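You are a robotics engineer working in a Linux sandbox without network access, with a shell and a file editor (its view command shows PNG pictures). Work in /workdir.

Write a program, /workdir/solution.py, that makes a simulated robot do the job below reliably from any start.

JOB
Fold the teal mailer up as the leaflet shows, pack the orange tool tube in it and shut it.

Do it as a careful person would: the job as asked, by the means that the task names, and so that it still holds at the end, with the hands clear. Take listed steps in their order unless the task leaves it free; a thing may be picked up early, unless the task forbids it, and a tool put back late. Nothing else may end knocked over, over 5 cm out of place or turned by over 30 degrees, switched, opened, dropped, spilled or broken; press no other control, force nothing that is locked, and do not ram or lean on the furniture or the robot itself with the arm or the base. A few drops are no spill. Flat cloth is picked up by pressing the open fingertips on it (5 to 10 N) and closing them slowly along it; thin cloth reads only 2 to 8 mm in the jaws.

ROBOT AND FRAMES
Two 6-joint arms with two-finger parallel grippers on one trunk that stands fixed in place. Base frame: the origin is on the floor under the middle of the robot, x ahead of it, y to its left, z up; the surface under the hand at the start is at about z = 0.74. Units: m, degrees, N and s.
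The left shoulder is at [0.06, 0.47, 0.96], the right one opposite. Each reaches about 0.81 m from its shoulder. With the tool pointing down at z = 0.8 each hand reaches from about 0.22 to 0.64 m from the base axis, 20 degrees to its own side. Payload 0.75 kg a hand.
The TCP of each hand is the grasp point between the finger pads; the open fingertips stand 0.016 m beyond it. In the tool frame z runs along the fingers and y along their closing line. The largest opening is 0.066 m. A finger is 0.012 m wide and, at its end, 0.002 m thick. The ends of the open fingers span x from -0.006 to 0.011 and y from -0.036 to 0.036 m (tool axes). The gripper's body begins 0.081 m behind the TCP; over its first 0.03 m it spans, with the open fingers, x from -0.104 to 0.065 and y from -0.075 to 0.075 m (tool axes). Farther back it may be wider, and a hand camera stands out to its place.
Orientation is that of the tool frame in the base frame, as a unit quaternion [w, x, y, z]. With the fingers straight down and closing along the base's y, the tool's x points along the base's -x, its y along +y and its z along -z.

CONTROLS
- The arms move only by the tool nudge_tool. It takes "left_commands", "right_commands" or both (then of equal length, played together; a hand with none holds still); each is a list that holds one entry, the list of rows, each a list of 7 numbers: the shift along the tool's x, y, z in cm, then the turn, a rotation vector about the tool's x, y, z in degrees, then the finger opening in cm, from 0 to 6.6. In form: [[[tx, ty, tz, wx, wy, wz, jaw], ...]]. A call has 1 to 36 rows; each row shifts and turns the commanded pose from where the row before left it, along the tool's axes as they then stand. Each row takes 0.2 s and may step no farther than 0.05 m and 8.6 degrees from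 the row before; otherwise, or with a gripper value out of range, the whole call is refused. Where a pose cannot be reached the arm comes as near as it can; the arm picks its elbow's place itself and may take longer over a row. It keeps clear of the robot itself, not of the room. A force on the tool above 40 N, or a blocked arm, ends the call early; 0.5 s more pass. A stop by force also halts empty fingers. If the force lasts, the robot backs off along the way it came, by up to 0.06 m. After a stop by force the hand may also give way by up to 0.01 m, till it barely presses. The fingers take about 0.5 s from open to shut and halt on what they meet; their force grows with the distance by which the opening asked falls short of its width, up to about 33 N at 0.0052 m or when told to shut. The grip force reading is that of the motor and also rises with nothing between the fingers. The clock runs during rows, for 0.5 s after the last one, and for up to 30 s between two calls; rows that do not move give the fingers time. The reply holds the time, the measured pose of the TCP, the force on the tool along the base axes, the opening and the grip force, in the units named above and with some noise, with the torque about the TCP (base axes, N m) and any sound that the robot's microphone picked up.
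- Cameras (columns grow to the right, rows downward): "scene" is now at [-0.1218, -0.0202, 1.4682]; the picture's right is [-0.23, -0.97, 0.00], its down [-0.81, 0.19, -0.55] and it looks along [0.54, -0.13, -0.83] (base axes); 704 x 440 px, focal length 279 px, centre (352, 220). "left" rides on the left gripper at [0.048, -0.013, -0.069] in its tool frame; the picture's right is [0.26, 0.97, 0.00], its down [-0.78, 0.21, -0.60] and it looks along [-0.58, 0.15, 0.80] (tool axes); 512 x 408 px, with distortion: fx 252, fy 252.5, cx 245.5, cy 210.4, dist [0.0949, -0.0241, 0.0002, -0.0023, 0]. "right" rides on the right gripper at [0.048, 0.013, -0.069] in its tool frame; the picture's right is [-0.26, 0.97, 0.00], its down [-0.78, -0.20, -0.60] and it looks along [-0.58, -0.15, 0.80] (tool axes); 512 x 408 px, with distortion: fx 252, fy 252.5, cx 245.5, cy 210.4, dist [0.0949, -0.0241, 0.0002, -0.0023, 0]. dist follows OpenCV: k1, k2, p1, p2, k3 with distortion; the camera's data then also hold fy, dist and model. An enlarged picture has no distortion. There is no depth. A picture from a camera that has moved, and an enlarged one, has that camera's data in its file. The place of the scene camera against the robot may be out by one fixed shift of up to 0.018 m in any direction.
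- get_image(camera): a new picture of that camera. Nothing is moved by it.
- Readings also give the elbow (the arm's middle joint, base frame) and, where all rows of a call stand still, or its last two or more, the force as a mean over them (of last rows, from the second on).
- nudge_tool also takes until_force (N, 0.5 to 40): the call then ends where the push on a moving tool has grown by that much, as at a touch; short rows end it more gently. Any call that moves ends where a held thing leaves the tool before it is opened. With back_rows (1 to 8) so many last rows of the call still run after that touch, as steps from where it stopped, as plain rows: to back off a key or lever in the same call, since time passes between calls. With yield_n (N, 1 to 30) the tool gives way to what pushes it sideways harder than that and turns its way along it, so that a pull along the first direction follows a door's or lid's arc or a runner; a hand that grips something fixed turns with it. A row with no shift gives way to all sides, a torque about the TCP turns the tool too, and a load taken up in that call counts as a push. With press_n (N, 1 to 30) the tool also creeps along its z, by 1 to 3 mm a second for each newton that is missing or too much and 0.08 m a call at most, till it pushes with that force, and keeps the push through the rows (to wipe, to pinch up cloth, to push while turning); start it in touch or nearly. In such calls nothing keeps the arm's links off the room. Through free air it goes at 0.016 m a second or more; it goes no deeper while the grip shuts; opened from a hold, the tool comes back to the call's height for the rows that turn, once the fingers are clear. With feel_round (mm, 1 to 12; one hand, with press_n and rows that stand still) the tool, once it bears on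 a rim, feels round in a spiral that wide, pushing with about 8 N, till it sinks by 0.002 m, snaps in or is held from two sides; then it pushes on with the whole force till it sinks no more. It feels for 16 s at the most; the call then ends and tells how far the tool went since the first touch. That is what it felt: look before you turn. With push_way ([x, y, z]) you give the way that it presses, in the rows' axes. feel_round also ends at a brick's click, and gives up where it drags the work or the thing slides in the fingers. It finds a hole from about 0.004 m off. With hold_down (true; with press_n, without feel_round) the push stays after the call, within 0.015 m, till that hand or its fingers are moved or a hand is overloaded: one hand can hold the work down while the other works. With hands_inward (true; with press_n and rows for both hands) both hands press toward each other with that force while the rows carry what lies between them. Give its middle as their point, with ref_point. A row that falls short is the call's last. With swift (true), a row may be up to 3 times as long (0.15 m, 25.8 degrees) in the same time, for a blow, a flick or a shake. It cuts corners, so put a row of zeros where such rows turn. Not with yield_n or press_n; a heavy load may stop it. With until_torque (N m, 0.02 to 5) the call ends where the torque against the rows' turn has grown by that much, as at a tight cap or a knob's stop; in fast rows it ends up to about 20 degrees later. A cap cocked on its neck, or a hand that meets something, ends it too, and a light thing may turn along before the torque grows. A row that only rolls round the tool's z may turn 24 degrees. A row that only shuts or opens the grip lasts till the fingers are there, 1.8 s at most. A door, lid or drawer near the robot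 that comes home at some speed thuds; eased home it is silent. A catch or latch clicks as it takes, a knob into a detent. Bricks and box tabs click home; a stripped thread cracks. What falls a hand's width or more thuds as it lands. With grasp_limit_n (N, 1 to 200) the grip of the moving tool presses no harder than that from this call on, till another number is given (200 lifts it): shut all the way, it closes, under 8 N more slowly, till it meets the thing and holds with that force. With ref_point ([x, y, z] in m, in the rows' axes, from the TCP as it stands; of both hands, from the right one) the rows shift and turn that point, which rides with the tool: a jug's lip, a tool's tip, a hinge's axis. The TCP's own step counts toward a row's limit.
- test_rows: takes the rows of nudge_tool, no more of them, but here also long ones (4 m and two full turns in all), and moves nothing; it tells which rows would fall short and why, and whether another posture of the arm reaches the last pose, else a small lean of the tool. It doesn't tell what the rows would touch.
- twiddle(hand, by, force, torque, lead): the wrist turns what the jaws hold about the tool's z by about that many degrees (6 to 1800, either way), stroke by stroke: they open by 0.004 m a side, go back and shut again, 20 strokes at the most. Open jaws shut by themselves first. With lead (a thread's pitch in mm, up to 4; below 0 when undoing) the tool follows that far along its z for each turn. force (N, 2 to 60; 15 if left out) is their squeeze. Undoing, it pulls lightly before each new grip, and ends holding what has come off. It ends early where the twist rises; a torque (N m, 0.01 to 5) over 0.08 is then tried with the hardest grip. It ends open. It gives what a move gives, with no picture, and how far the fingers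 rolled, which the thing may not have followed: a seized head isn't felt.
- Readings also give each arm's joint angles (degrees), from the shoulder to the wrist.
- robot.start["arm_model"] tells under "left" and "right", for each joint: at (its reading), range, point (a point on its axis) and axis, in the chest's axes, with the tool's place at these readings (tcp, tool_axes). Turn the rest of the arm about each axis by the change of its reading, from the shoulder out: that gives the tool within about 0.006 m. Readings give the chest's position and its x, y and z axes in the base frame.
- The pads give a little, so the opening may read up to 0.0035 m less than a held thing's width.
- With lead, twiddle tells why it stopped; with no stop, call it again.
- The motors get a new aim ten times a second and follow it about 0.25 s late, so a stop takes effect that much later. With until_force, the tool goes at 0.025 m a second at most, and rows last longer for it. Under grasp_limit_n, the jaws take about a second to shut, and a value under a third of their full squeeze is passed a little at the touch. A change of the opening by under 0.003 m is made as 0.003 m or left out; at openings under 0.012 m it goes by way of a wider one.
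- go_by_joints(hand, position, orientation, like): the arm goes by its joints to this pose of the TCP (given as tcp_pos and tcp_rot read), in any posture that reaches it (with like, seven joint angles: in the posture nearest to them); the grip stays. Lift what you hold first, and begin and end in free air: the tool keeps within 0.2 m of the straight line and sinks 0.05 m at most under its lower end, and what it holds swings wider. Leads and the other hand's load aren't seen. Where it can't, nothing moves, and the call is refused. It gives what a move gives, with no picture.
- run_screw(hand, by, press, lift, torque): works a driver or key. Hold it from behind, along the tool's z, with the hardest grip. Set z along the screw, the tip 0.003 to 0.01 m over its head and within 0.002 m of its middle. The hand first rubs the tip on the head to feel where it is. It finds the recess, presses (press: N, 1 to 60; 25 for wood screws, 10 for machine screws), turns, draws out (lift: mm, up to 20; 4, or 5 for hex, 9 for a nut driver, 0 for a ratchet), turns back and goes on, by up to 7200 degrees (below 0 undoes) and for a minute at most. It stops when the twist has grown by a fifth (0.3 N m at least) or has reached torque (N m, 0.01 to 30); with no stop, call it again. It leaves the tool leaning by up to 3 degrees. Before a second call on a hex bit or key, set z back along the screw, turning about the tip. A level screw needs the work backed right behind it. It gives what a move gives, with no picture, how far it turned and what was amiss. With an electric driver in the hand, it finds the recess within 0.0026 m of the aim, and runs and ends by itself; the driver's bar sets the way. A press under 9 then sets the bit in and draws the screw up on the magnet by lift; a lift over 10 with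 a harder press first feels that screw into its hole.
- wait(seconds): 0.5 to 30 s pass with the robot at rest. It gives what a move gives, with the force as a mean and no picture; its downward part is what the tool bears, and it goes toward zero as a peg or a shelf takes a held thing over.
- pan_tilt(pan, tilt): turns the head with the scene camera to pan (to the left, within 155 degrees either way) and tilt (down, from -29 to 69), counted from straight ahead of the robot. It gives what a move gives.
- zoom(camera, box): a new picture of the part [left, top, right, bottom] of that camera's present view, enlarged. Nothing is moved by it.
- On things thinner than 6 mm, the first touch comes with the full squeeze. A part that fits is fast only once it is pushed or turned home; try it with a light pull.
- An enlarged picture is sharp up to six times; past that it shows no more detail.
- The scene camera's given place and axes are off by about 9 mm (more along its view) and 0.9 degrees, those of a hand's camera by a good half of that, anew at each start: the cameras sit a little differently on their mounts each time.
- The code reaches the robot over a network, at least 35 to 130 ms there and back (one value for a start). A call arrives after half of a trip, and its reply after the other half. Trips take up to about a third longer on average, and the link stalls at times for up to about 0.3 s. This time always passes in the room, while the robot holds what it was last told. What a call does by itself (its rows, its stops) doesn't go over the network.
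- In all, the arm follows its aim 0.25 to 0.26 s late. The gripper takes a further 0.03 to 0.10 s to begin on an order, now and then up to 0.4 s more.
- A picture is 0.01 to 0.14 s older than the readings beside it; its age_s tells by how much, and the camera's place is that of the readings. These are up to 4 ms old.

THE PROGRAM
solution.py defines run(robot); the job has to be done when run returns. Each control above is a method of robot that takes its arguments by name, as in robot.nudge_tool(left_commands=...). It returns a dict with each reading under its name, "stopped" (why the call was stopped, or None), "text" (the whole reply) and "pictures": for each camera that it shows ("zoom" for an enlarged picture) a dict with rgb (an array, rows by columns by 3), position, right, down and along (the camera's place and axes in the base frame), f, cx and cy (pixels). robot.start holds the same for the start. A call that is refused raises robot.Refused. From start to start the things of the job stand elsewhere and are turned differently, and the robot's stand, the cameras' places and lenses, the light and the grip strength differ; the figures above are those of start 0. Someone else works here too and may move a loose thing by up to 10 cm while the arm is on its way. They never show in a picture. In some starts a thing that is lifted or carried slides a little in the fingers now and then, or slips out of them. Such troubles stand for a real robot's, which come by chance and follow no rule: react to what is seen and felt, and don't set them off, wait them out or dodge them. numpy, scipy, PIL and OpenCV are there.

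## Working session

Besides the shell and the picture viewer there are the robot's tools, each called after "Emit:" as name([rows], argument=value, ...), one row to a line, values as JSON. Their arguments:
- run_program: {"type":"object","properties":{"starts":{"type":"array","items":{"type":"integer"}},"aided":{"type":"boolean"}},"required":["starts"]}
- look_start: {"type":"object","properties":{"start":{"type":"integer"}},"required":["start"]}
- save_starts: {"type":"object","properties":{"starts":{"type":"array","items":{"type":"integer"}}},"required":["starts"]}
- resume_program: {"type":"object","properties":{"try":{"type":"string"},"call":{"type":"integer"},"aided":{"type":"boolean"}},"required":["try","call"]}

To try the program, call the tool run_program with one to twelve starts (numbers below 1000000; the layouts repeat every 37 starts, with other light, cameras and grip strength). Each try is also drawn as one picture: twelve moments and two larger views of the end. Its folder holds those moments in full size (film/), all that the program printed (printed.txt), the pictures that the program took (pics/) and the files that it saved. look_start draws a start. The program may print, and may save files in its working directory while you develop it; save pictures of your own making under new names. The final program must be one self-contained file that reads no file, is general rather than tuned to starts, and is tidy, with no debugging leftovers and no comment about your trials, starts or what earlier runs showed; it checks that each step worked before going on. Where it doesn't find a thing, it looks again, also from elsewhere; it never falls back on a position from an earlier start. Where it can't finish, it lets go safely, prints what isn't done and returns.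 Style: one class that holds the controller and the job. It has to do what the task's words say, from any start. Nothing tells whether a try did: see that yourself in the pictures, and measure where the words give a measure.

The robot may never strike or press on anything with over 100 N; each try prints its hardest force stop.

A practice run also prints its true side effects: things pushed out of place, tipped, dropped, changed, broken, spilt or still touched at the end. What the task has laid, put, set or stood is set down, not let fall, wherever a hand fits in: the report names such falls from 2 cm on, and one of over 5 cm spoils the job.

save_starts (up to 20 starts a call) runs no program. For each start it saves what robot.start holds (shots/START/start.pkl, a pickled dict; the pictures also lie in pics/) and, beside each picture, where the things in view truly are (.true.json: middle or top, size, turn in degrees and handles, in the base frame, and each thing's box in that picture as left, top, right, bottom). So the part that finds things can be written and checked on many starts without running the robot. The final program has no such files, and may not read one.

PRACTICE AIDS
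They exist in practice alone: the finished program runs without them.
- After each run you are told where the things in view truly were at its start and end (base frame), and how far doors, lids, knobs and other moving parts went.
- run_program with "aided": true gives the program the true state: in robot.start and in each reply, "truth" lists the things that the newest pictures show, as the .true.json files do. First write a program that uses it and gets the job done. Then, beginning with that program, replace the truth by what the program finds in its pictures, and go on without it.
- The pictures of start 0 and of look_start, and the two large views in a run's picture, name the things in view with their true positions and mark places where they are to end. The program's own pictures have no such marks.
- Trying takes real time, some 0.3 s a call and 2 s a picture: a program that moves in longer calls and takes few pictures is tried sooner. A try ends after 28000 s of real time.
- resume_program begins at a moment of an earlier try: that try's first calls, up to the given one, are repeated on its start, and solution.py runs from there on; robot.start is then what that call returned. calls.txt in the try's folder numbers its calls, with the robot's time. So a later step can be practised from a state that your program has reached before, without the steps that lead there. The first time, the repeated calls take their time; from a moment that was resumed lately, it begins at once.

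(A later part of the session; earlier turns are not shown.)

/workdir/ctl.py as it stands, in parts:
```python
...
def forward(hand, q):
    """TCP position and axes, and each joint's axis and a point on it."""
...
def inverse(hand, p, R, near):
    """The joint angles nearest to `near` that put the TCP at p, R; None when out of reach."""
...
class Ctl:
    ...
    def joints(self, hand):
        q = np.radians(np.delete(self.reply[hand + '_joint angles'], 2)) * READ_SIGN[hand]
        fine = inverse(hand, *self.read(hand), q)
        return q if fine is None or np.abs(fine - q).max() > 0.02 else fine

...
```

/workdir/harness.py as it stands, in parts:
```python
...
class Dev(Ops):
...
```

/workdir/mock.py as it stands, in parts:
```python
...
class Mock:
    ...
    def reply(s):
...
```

```bash
cd /workdir && cat > t13.py <<'E'
from harness import *
import glob
rows=[]
for f in sorted(glob.glob('runs/0[345]*/*.pkl')):
    try: s=Dev.load(None,f); s.sent
    except Exception as e: continue
    for h in SIDE:
        q=s.joints(h); qc=inverse(h,*s.sent[h],q)
        if qc is None: continue
        p,R,axes,points=forward(h,q)
        tau=np.cross(axes,p-points)@s.reply[h+'_contact_force']+axes@s.reply[h+'_wrist_torque']
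        moment = 0.88 * (points[2] - points[0]) + 1.44 * (points[3] - points[0]) + 0.103 * R[:, 2] - 0.014 * R[:, 0]
        load = 9.81 * np.cross(axes[1], Z) @ moment
        droop = np.radians([-0.02, -0.175 * load, -0.35, 0.05, -0.17, -0.08])
        est=q+droop-tau/SERVO
        print(f[5:8],f[-5],h[0],np.degrees(qc-q).round(1),np.degrees(-tau/SERVO).round(1),np.degrees(qc-est).round(1),(1000*(s.sent[h][0]-forward(h,est)[0])).round(0),round(load,1))
E
python t13.py | tail -50
```

```text
039 b l [ 0.3  2.1  0.5 -0.7  1.1 -0.1] [ 0.5  2.4  0.9  0.1  1.7 -1. ] [-0.2  1.  -0.  -0.8 -0.4  0.9] [-2.  0. -7.] 7.5
039 b r [-0.  -1.  -0.5  0.3  0.  -0.2] [-0.  -0.1  0.   0.   0.1  0. ] [-0.  -0.1 -0.2  0.2  0.1 -0.1] [1. 1. 2.] 4.9
039 c l [ 0.1 -0.2 -0.2 -0.4 -0.5  0.3] [-0.1  0.2  0.1  0.2  0.1 -0.1] [ 0.2  0.5  0.  -0.7 -0.4  0.5] [ 3.  2. -3.] 5.5
039 c r [-0.2 -1.7 -0.3 -0.2  0.4  0.3] [ 0.2  0.   0.3 -0.1  0.4 -0.2] [-0.5 -0.9 -0.2 -0.2  0.2  0.6] [ 1. -3.  6.] 5.0
040 a l [ 0.2 -1.3 -1.4 -0.4 -0.2  0.2] [ 0.2 -0.4 -0.2  0.3 -0.1 -0.1] [-0.  -0.1 -0.8 -0.7  0.1  0.4] [ 3. -2.  6.] 5.3
040 a r [-0.5 -1.5 -1.5  0.4  0.4 -0.4] [-0.1 -0.2 -0.1 -0.1 -0.1  0.1] [-0.3 -0.4 -1.   0.4  0.6 -0.4] [ 2. -1.  8.] 5.3
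040 b l [ 0.2  1.9  0.7 -0.3  0.9 -0.5] [ 0.3  2.4  0.8  0.1  1.7 -0.8] [-0.1  0.8  0.2 -0.4 -0.6  0.3] [-3.  2. -5.] 7.1
040 b r [ 0.3 -0.1 -0.7 -0.2  0.   0.7] [-0.   0.1 -0.2  0.1 -0.2  0.2] [ 0.4  0.7 -0.2 -0.3  0.4  0.6] [-0.  2. -4.] 5.1
040 c l [ 0.  -0.1 -0.5 -0.5 -0.3  0. ] [-0.2  0.1 -0.   0.2  0.  -0. ] [ 0.2  0.8 -0.1 -0.8 -0.1  0.1] [ 6.  2. -4.] 5.5
040 c r [-0.5 -1.4 -0.7  0.2  0.9 -0. ] [ 0.1 -0.   0.3 -0.2  0.5 -0. ] [-0.6 -0.5 -0.6  0.3  0.6  0.1] [ 2. -2.  7.] 5.1
040 d l [ 0.1 -1.9 -0.1 -0.2 -0.1  0. ] [ 0.  -0.1  0.2  0.1  0.3 -0.3] [ 0.1 -0.8 -0.  -0.4 -0.2  0.4] [-0.  1.  7.] 5.4
040 d r [-0.4 -1.7  0.   0.2 -0.2 -0.2] [ 0.1 -0.   0.3 -0.2  0.3 -0. ] [-0.4 -0.8  0.1  0.3 -0.4 -0.1] [ 1. -3.  6.] 5.3
040 e l [-0.1  2.4  0.2  1.2  0.8 -2.8] [ 0.1  2.7  0.7  2.5  1.4 -4.4] [-0.1  1.2 -0.2 -1.3 -0.4  1.7] [-2. -2. -6.] 8.8
040 e r [ 0.2 -1.5 -0.8 -0.   0.4  0.4] [-0.1 -0.3 -0.2 -0.1  0.   0.1] [ 0.3 -0.3 -0.3  0.   0.5  0.4] [-1.  2.  3.] 5.0
040 f l [-0.4 -2.   0.5 -0.4  0.7  0.1] [-0.1 -0.1 -0.  -0.  -0.1  0.1] [-0.3 -1.   0.9 -0.4  1.   0. ] [-2. -0.  2.] 5.1
040 f r [-0.4  0.2 -1.2  0.4 -0.2  0.2] [-0.2 -0.  -0.3 -0.1 -0.3  0.2] [-0.2  1.1 -0.5  0.4  0.4  0.1] [ 3.  0. -5.] 5.3
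040 g l [-0.  -2.1 -0.6  0.1 -0.5 -0.4] [-0.  -0.3 -0.2 -0.2 -0.1  0. ] [-0.  -0.8  0.   0.3 -0.2 -0.3] [-1.  1.  7.] 5.5
040 g r [-0.3 -1.9 -0.3  1.  -0.6 -0.8] [-0.3 -0.3 -0.2 -0.1 -0.2 -0. ] [-0.1 -0.7  0.2  1.  -0.2 -0.7] [-1.  1.  5.] 5.4
041 a l [-0.1  0.1 -1.1 -0.8  0.   0.2] [ 0.2  0.2 -0.2 -0.5  0.2 -0.1] [-0.3  0.9 -0.6 -0.3  0.   0.3] [ 3. -3. -2.] 5.4
041 a r [ 0.6  2.1  0.7  0.8  0.1 -0.6] [0.7 2.9 1.3 1.2 0.1 0.1] [-0.1  0.9 -0.3 -0.4  0.2 -0.6] [ 1. -3. -7.] 9.8
042 a l [ 0.3 -1.7 -0.6 -0.8 -0.3  0.7] [ 0.  -0.3 -0.2 -0.6 -0.1 -0.3] [ 0.3 -0.4 -0.1 -0.2 -0.   1.2] [-0.  2.  5.] 5.4
042 a r [-0.6  2.   0.7 -0.4  0.   0.1] [-1.2  3.5  1.5 -1.1  0.2 -0.1] [ 0.6  0.3 -0.5  0.7  0.   0.2] [-5.  6. -1.] 9.8
042 b l [ 0.4 -0.9 -0.6 -0.7 -0.5  0.5] [ 0.3  0.  -0.2 -0.6  0.2 -0.2] [ 0.2  0.  -0.  -0.2 -0.5  0.8] [-0.  1.  1.] 5.4
042 b r [-0.6  2.1  0.5 -0.5  0.2  0.1] [-0.7  3.2  1.4 -0.7  0.  -0.2] [ 0.1  0.6 -0.5  0.2  0.3  0.3] [-2.  0. -3.] 9.8
043 a l [ 0.3  0.  -0.7 -0.4 -0.5  0.1] [ 0.3  0.2 -0.  -0.2  0.2 -0.1] [-0.   0.8 -0.3 -0.2 -0.5  0.3] [ 2. -2. -3.] 5.4
043 a r [-0.2 -1.5 -1.1  0.   0.5  0.2] [-0.1 -0.2 -0.2 -0.2 -0.1  0.1] [-0.1 -0.4 -0.6  0.2  0.7  0.2] [0. 0. 6.] 5.0
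043 b l [ 0.4 -2.2 -0.9 -0.2  0.7  0.1] [ 0.1 -0.3 -0.3  0.1 -0.1 -0.2] [ 0.4 -1.  -0.3 -0.3  0.9  0.3] [-2.  2.  7.] 5.1
043 b r [-0.3 -0.3 -0.6  0.2 -0.1  0.2] [-0.3 -0.  -0.2  0.5  0.1  0.2] [ 0.   0.7 -0.1 -0.4 -0.1  0.1] [ 2.  1. -6.] 5.5
044 a l [ 0.3 -2.4  0.6 -0.5 -0.4  0.6] [-0.4 -0.1  0.3  0.6 -0.4  0.3] [ 0.6 -1.2  0.7 -1.1  0.2  0.4] [3. 3. 7.] 6.4
044 a r [0.2 2.1 0.8 0.1 0.1 0.2] [ 0.5  3.1  1.2  0.5  0.4 -0.4] [-0.2  0.5 -0.  -0.4 -0.1  0.7] [ 1. -3. -5.] 8.8
044 b l [ 0.1 -1.5 -0.3 -0.  -0.5 -0.2] [-0.1  0.6  0.6  0.5 -0.5 -1. ] [ 0.2 -0.6 -0.6 -0.6  0.2  0.9] [ 4. -5.  7.] 8.9
044 b r [0.3 2.1 0.7 0.1 0.2 0.3] [ 0.2  3.2  1.2  0.4  0.4 -0. ] [ 0.   0.5 -0.1 -0.4 -0.1  0.4] [-0. -1. -4.] 8.8
045 a l [ 0.5 -3.7 -0.3 -1.2  0.1  1.2] [ 0.2 -1.2 -0.1 -0.8 -0.4  0.9] [ 0.2 -1.1  0.1 -0.4  0.6  0.4] [ 5. -2.  9.] 8.5
045 a r [0.3 2.1 0.7 0.1 0.3 0.4] [ 0.2  3.1  1.3  0.4  0.5 -0.1] [ 0.1  0.6 -0.2 -0.4 -0.1  0.5] [-0. -1. -4.] 8.8
045 b l [-0.   2.2  0.   0.4  0.7  0.1] [-0.   2.5  0.4  0.5  1.2  0.3] [ 0.1  1.2 -0.  -0.2 -0.3 -0.1] [ -4.   4. -10.] 9.0
045 b r [0.2 2.  0.9 0.2 0.2 0.2] [ 0.2  2.9  1.4  0.4  0.7 -0.2] [-0.   0.7 -0.1 -0.3 -0.3  0.5] [-0. -1. -5.] 8.8
046 a l [ 0.  -2.3  0.4 -0.  -0.1 -0.3] [-0.1 -0.1  0.2  0.  -0.3  0.2] [ 0.1 -1.4  0.6 -0.1  0.4 -0.4] [-2.  1.  5.] 4.9
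046 a r [-0.6 -1.8 -0.5  1.1 -0.3 -1.2] [ 0.1 -0.3 -0.2  0.  -0.1 -0.1] [-0.6 -0.6  0.1  1.  -0.  -1. ] [-0. -4.  4.] 5.5
047 a l [ 0.2  2.3  0.3  0.3  0.4 -0.3] [-0.1  3.2  1.4 -0.2  0.6 -0.1] [ 0.3  0.7 -0.8  0.4 -0.1 -0.2] [ 5. -0. -3.] 8.7
047 a r [-0.5 -1.9  0.2 -0.2 -0.4 -0.1] [ 0.1 -0.3  0.1 -0.4 -0.4 -0.3] [-0.6 -0.4  0.4  0.2  0.1  0.3] [ 2. -4.  2.] 6.4
047 b l [-0.5 -0.5 -1.4  3.1  0.1 -2.6] [ 0.  -0.3 -0.2  0.1 -0.2  0.1] [-0.5  0.8 -0.8  3.   0.5 -2.6] [ 3. -1. -1.] 5.4
047 b r [ 0.1 -0.9  0.6 -0.6  0.3  0.6] [ 0.1 -0.   0.2 -0.1 -0.3 -0.1] [ 0.  -0.   0.7 -0.6  0.8  0.7] [-0. -2. -4.] 4.8
048 a l [ 0.4 -2.1 -0.7 -0.6  0.   0.3] [ 0.  -0.3 -0.1  0.   0.1 -0.2] [ 0.4 -0.9 -0.2 -0.6  0.1  0.6] [-0.  1.  7.] 5.3
048 a r [ 0.3 -0.6  0.5 -0.7  0.5  0.6] [ 0.  -0.   0.1 -0.1 -0.1 -0.2] [ 0.3  0.3  0.7 -0.7  0.8  0.9] [-1. -1. -6.] 4.8
048 b l [ 0.2 -1.8 -0.2 -0.1  0.5 -0.1] [-0.  -0.   0.3  0.4  0.4  0. ] [ 0.3 -0.9 -0.1 -0.6  0.2 -0. ] [-0. -0.  7.] 4.9
048 b r [-0.1 -1.2 -0.8  0.4  0.1 -0.1] [-0.1 -0.1 -0.   0.1 -0.1 -0. ] [ 0.  -0.2 -0.4  0.2  0.3  0.1] [ 1. -0.  5.] 5.1
048 c l [ 0.  -2.9 -0.2  0.1 -0.1 -0.4] [-0.  -0.3 -0.  -0.1  0.2 -0.1] [ 0.  -1.   0.1  0.1 -0.1 -0.3] [0. 1. 9.] 9.5
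048 c r [-0.1  0.2 -1.5  0.4  0.1 -0.2] [-0.  -0.  -0.3 -0.1 -0.3  0.2] [-0.1  1.2 -0.9  0.5  0.5 -0.4] [ 4.  0. -4.] 5.4
050 a l [ 0.3 -0.3 -1.1 -0.9  0.7  0.4] [ 0.2  0.1 -0.3 -0.  -0.4  0. ] [ 0.2  1.2 -0.5 -0.9  1.3  0.4] [ -1.  -0. -10.] 8.7
050 a r [-0.   1.9  0.3 -1.4  0.2  0.4] [ 0.2  2.7  1.5 -2.1  0.1  0.1] [-0.2  0.5 -0.9  0.7  0.3  0.4] [3. 3. 0.] 7.8
```

```bash
cd /workdir; ls; cat ctl.py
```

```text
__pycache__
cal.pkl
cal2.pkl
cal3.pkl
core.py
ctl.py
dev.py
flat.png
harness.py
kin.py
last.sh
m.png
m1.py
m2.py
mock.py
mont.py
o.txt
ops.py
ops_v1.py
pics
plot.py
runs
shots
solution.py
start0
t1.py
t10.py
t11.py
t12.py
t13.py
t2.py
t3.py
t4.py
t5.py
t6.py
t7.py
t8.py
t9.py
views.pkl
vis.py
import numpy as np
from scipy.spatial.transform import Rotation

SIDE = {'left': 1, 'right': -1}
TABLE = 0.74
TIP = np.array([0.0047, 0, 0.016])           # middle of the fingertips, tool frame
SERVO = np.array([130, 220, 250, 35, 125, 10.])   # joint stiffness, N m / rad
MOST_TRIM = np.radians([4, 2.5, 2, 7, 2.5, 5])
Q_LOW = np.radians([-175, -104, 2, -175, -105, -175])
Q_HIGH = np.radians([175, 70, 178, 175, 126, 175])
UPRIGHT = np.array([0, 0.5, 1.3, 0, 20, 0])       # picks the posture with the wrist bent downward
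READ_SIGN = {'left': np.array([-1, 1, 1, -1, 1, -1]), 'right': np.ones(6)}
FLANGE = np.array([[0, 0, 1], [0, 1, 0], [-1, 0, 0.]])
X, Y, Z = np.eye(3)


def cos(deg):
    return np.cos(np.radians(deg))


def sin(deg):
    return np.sin(np.radians(deg))


def turn(axis, deg):
    return Rotation.from_rotvec(np.radians(deg) * np.asarray(axis, float)).as_matrix()


def rotvec(R):
    return Rotation.from_matrix(R).as_rotvec()


def lean(azimuth, tilt, roll=0):
    """A tool pointing down, rolled about the vertical, whose body then leans toward an azimuth."""
    return turn([-sin(azimuth), cos(azimuth), 0], tilt) @ turn(Z, roll) @ np.diag([-1., 1, -1])


def shoulder(hand):
    return np.array([0.06, 0.47 * SIDE[hand], 0.96])


def forward(hand, q):
    """TCP position and axes, and each joint's axis and a point on it."""
    d = np.degrees(q)
    waist = turn(Z, d[0])
    upper = waist @ turn(Y, d[1])
    fore = upper @ turn(Y, d[2] - 90)
    twist = fore @ turn(X, d[3])
    bend = twist @ turn(Y, d[4])
    elbow = shoulder(hand) + upper @ [0.06, 0, 0.3]
    wrist = elbow + 0.3 * fore[:, 0]
    axes = np.array([Z, upper[:, 1], fore[:, 1], fore[:, 0], twist[:, 1], bend[:, 0]])
    points = np.array([shoulder(hand), shoulder(hand), elbow, wrist, wrist, wrist])
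    return wrist + 0.2 * bend[:, 0], bend @ turn(X, d[5]) @ FLANGE, axes, points


def inverse(hand, p, R, near):
    """The joint angles nearest to `near` that put the TCP at p, R; None when out of reach."""
    w = p - 0.2 * R[:, 2] - shoulder(hand)
    a, b, d, crook = np.hypot(0.06, 0.3), 0.3, np.linalg.norm(w), np.arctan2(0.06, 0.3)
    if d >= a + b:
        return None
    q1 = np.arctan2(w[1], w[0])
    q2 = np.arctan2(np.hypot(w[0], w[1]), w[2]) - np.arccos((a * a + d * d - b * b) / (2 * a * d)) - crook
    q3 = np.pi - np.arccos((a * a + b * b - d * d) / (2 * a * b)) + crook
    N = (turn(Z, np.degrees(q1)) @ turn(Y, np.degrees(q2 + q3) - 90)).T @ R @ FLANGE.T
    q4, q5, q6 = np.arctan2(N[1, 0], -N[2, 0]), np.arccos(np.clip(N[0, 0], -1, 1)), np.arctan2(N[0, 1], N[0, 2])
    both = [np.array([q1, q2, q3, q4, q5, q6]),
            np.array([q1, q2, q3, q4 - np.copysign(np.pi, q4), -q5, q6 - np.copysign(np.pi, q6)])]
    return min(both, key=lambda q: np.abs(q - near).sum())


class Trouble(Exception):
    """A step went wrong."""


class Ctl:
    DROOP = 1

    def __init__(self, robot):
        self.robot, self.reply = robot, robot.start
        self.fault = {h: np.zeros(12) for h in SIDE}     # joint offsets, then shift and turn of the arm's foot
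        self.jaw = {h: 66. for h in SIDE}
        self.sent, self.goal, self.push, self.drift, self.trim = {}, {}, {}, {}, {}
        self.origin, self.axes = np.array([0.3, 0, TABLE]), np.eye(3)    # the mailer's frame
        self.end = 1      # -1 mirrors the waypoints from the back of the mailer to its front
        self.resync()

    # ------------------------------------------------------------------ arms

    def read(self, hand):
        w, x, y, z = self.reply[hand + '_tcp_rot']
        return np.array(self.reply[hand + '_tcp_pos']), Rotation.from_quat([x, y, z, w]).as_matrix()

    def joints(self, hand):
        q = np.radians(np.delete(self.reply[hand + '_joint angles'], 2)) * READ_SIGN[hand]
        fine = inverse(hand, *self.read(hand), q)
        return q if fine is None or np.abs(fine - q).max() > 0.02 else fine

    @staticmethod
    def true_tcp(hand, q, fault):
        p, R = forward(hand, q + fault[:6])[:2]
        foot = Rotation.from_rotvec(fault[9:12]).as_matrix()
        return shoulder(hand) + fault[6:9] + foot @ (p - shoulder(hand)), foot @ R

    def true_tip(self, hand):
        p, R = self.true_tcp(hand, self.joints(hand), self.fault[hand])
        return p + R @ TIP, R

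    def solve(self, hand, tip, R, near):
        """The joint readings at which the fingertips truly are at this pose."""
        fault = self.fault[hand]
        foot = Rotation.from_rotvec(fault[9:12]).as_matrix()
        q = inverse(hand, shoulder(hand) + foot.T @ (tip - R @ TIP - fault[6:9] - shoulder(hand)), foot.T @ R, near)
        if q is None or (q - fault[:6] < Q_LOW).any() or (q - fault[:6] > Q_HIGH).any():
            raise Trouble(f'the {hand} hand cannot reach {tip.round(3)}')
        return q - fault[:6]

    def resync(self):
        """Take the measured poses as the commanded ones, as the robot does after a stop."""
        for h in SIDE:
            self.sent[h] = self.read(h)
            self.goal[h] = (*self.true_tip(h), self.joints(h))
            self.push[h], self.drift[h], self.trim[h] = np.zeros(3), np.zeros(6), np.zeros(6)

    def command(self, hand):
        """The pose to ask for, so that the soft, rubbing joints end at the goal and push as wanted."""
        tip, _, q = self.goal[hand]
        _, R, axes, points = forward(hand, q)
        moment = 0.88 * (points[2] - points[0]) + 1.44 * (points[3] - points[0]) + 0.103 * R[:, 2] - 0.014 * R[:, 0]
        load = 9.81 * np.cross(axes[1], Z) @ moment
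        droop = np.array([-0.02, -0.175 * load, -0.35, 0.05, -0.17, -0.08])
        friction = self.drift[hand] * [0.14, 0.52 + 0.075 * load, 0.42, 0.17, 0.18, 0.15]
        give = np.cross(axes, tip - points) @ self.push[hand] / SERVO
        return forward(hand, q + self.trim[hand] + np.radians(self.DROOP * droop + friction) + give)[:2]

    def row(self, hand):
        (p0, R0), (p, R) = self.sent[hand], self.command(hand)
        step, twist = p - p0, np.degrees(rotvec(R0.T @ R))
        share = 1 / max(1, np.linalg.norm(step) / 0.049, np.linalg.norm(twist) / 8.5)
        self.sent[hand] = p0 + share * step, R0 @ turn(twist, share)
        return [float(a) for a in (*(100 * share * R0.T @ step), *(share * twist), self.jaw[hand] / 10)]

    def jump(self, hand, way, near=UPRIGHT):
        """Go by the joints; this also ties the commanded pose to a known one."""
        tip, R = way[:2]
        q = self.solve(hand, tip, R, near)
        self.drift[hand], self.push[hand], self.trim[hand] = np.sign(q - self.joints(hand)), np.zeros(3), np.zeros(6)
        self.goal[hand] = tip, R, q
        p, R = self.sent[hand] = self.command(hand)
        x, y, z, w = map(float, Rotation.from_matrix(R).as_quat())
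        like = np.insert(np.degrees(q) * READ_SIGN[hand], 2, 0)
        self.reply = self.robot.go_by_joints(hand=hand, position=[float(a) for a in p], orientation=[w, x, y, z],
                                             like=[float(a) for a in like])

    def plan(self, ways, speed, spin):
        """Cut each hand's way into steps of one row: (tip, R, joints, jaw, the leg's last jaw, push)."""
        legs = {}
        for h, way in ways.items():
            last, legs[h] = (*self.goal[h][:2], self.jaw[h], self.push[h]), []
            for point in way:
                twist = np.degrees(rotvec(last[1].T @ point[1]))
                need = max(5000 * np.linalg.norm(point[0] - last[0]) / speed, 5 * np.linalg.norm(twist) / spin,
                           np.linalg.norm(point[3] - last[3]) / 6, abs(point[2] - last[2]) / 22, 1)
                legs[h].append([last, point, twist, int(np.ceil(need - 1e-6))])
                last = point
        if len({len(leg) for leg in legs.values()}) == 1:
            for together in zip(*legs.values()):
                count = max(leg[3] for leg in together)
                for leg in together:
                    leg[3] = count
        steps = {h: [] for h in legs}
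        for h in legs:
            q = self.goal[h][2]
            for a, b, twist, count in legs[h]:
                for k in np.arange(1, count + 1) / count:
                    tip, R = a[0] + (b[0] - a[0]) * k, a[1] @ turn(twist, k)
                    q = self.solve(h, tip, R, q)
                    steps[h].append((tip, R, q, a[2] + (b[2] - a[2]) * k, b[2], a[3] + (b[3] - a[3]) * k))
        return steps

    def move(self, ways, speed=150, hold=0, spin=33, trim=None, **options):
        """Lead the hands through their lists of waypoints, in step where the lists are equally long.

        With trim, that share of the present error is added to what the hands lean against a load; else that fades."""
        steps = self.plan(ways, speed, spin)
        total = max(map(len, steps.values())) + hold
        trims = {h: (self.trim[h], np.zeros(6) if trim is None else
                     np.clip(self.trim[h] + trim * (self.goal[h][2] - self.joints(h)), -MOST_TRIM, MOST_TRIM)) for h in steps}
        first = 0
        while first < total:
            rows = {h: [] for h in steps}
            for h in steps:
                for i in range(first, min(first + 36, total)):
                    tip, R, q, jaw, last_jaw, self.push[h] = steps[h][min(i, len(steps[h]) - 1)]
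                    self.drift[h] = np.clip(self.drift[h] + (q - self.goal[h][2]) / 0.002, -1, 1)
                    self.trim[h] = trims[h][0] + (trims[h][1] - trims[h][0]) * min(1, (i + 1) / min(len(steps[h]), 4))
                    self.goal[h] = tip, R, q
                    if abs(jaw - last_jaw) < 3.5 or jaw < 12 and last_jaw < self.jaw[h]:
                        self.jaw[h] = last_jaw
                    elif abs(jaw - self.jaw[h]) > 3.5 and jaw >= 12:
                        self.jaw[h] = jaw
                    rows[h].append(self.row(h))
            self.reply = self.robot.nudge_tool(**{h + '_commands': [r] for h, r in rows.items()}, **options)
            stop = self.reply['stopped']
            if not stop:
                first += 36
            elif 'left the tool' in stop:      # card that springs off a finger counts as a lost hold: go on from there
                first += int(stop.split()[3]) - 1
                total = max(total, first + 2)
                for h in SIDE:
                    self.sent[h] = self.read(h)
                    steps.setdefault(h, [(*self.goal[h], self.jaw[h], self.jaw[h], self.push[h])])
                    trims.setdefault(h, (self.trim[h], self.trim[h]))
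            else:
                self.resync()
                raise Trouble(stop)

    def stay(self, hand):
        return *self.goal[hand][:2], self.jaw[hand], self.push[hand]

    def miss(self, hand):
        return 1000 * np.linalg.norm(self.true_tip(hand)[0] - self.goal[hand][0])

    def shortfall(self, hand, way):
        """The force along a direction that would make up for what the fingertips lag that way."""
        tip, _, q = self.goal[hand]
        _, _, axes, points = forward(hand, q)
        return way @ (tip - self.true_tip(hand)[0]) / ((np.cross(axes, tip - points) @ way) ** 2 / SERVO).sum()

    def follow(self, hand, way, speed=40, rounds=3):
        """Follow waypoints one call at a time, making up for what the load bends the arm."""
        for point in way:
            self.move({hand: [point]}, speed, 1, 25, trim=0.8)
        for _ in range(rounds):
            if self.miss(hand) > 1.5:
                self.move({hand: [self.stay(hand)]}, hold=1, trim=0.8)

    # ------------------------------------------------------ the mailer's frame

    def at(self, hand, p, R, jaw=0, push=(0, 0, 0), finger=0):
        """A waypoint in the mailer's frame (mm), written for the left hand and mirrored for the right.

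        p is where the middle of the fingertips goes, or with finger = +-1 the tip on that side of the tool's y."""
        frame = self.frame(hand)
        p = np.array(p, float) - R[:, 1] * finger * (jaw / 2 + 1.5)
        return self.origin + frame @ p / 1000, frame @ R * [1, self.end * SIDE[hand], 1], jaw, frame @ push

    def frame(self, hand):
        return self.axes * [self.end, SIDE[hand], 1]

    def where(self, hand, finger=0):
        """The measured place of a fingertip, in the terms of at()."""
        tip, R = self.true_tip(hand)
        tip = tip + R[:, 1] * finger * self.end * SIDE[hand] * (self.reply[hand + '_grip_width'] / 2 + 0.0015)
        return 1000 * (tip - self.origin) @ self.frame(hand)
```

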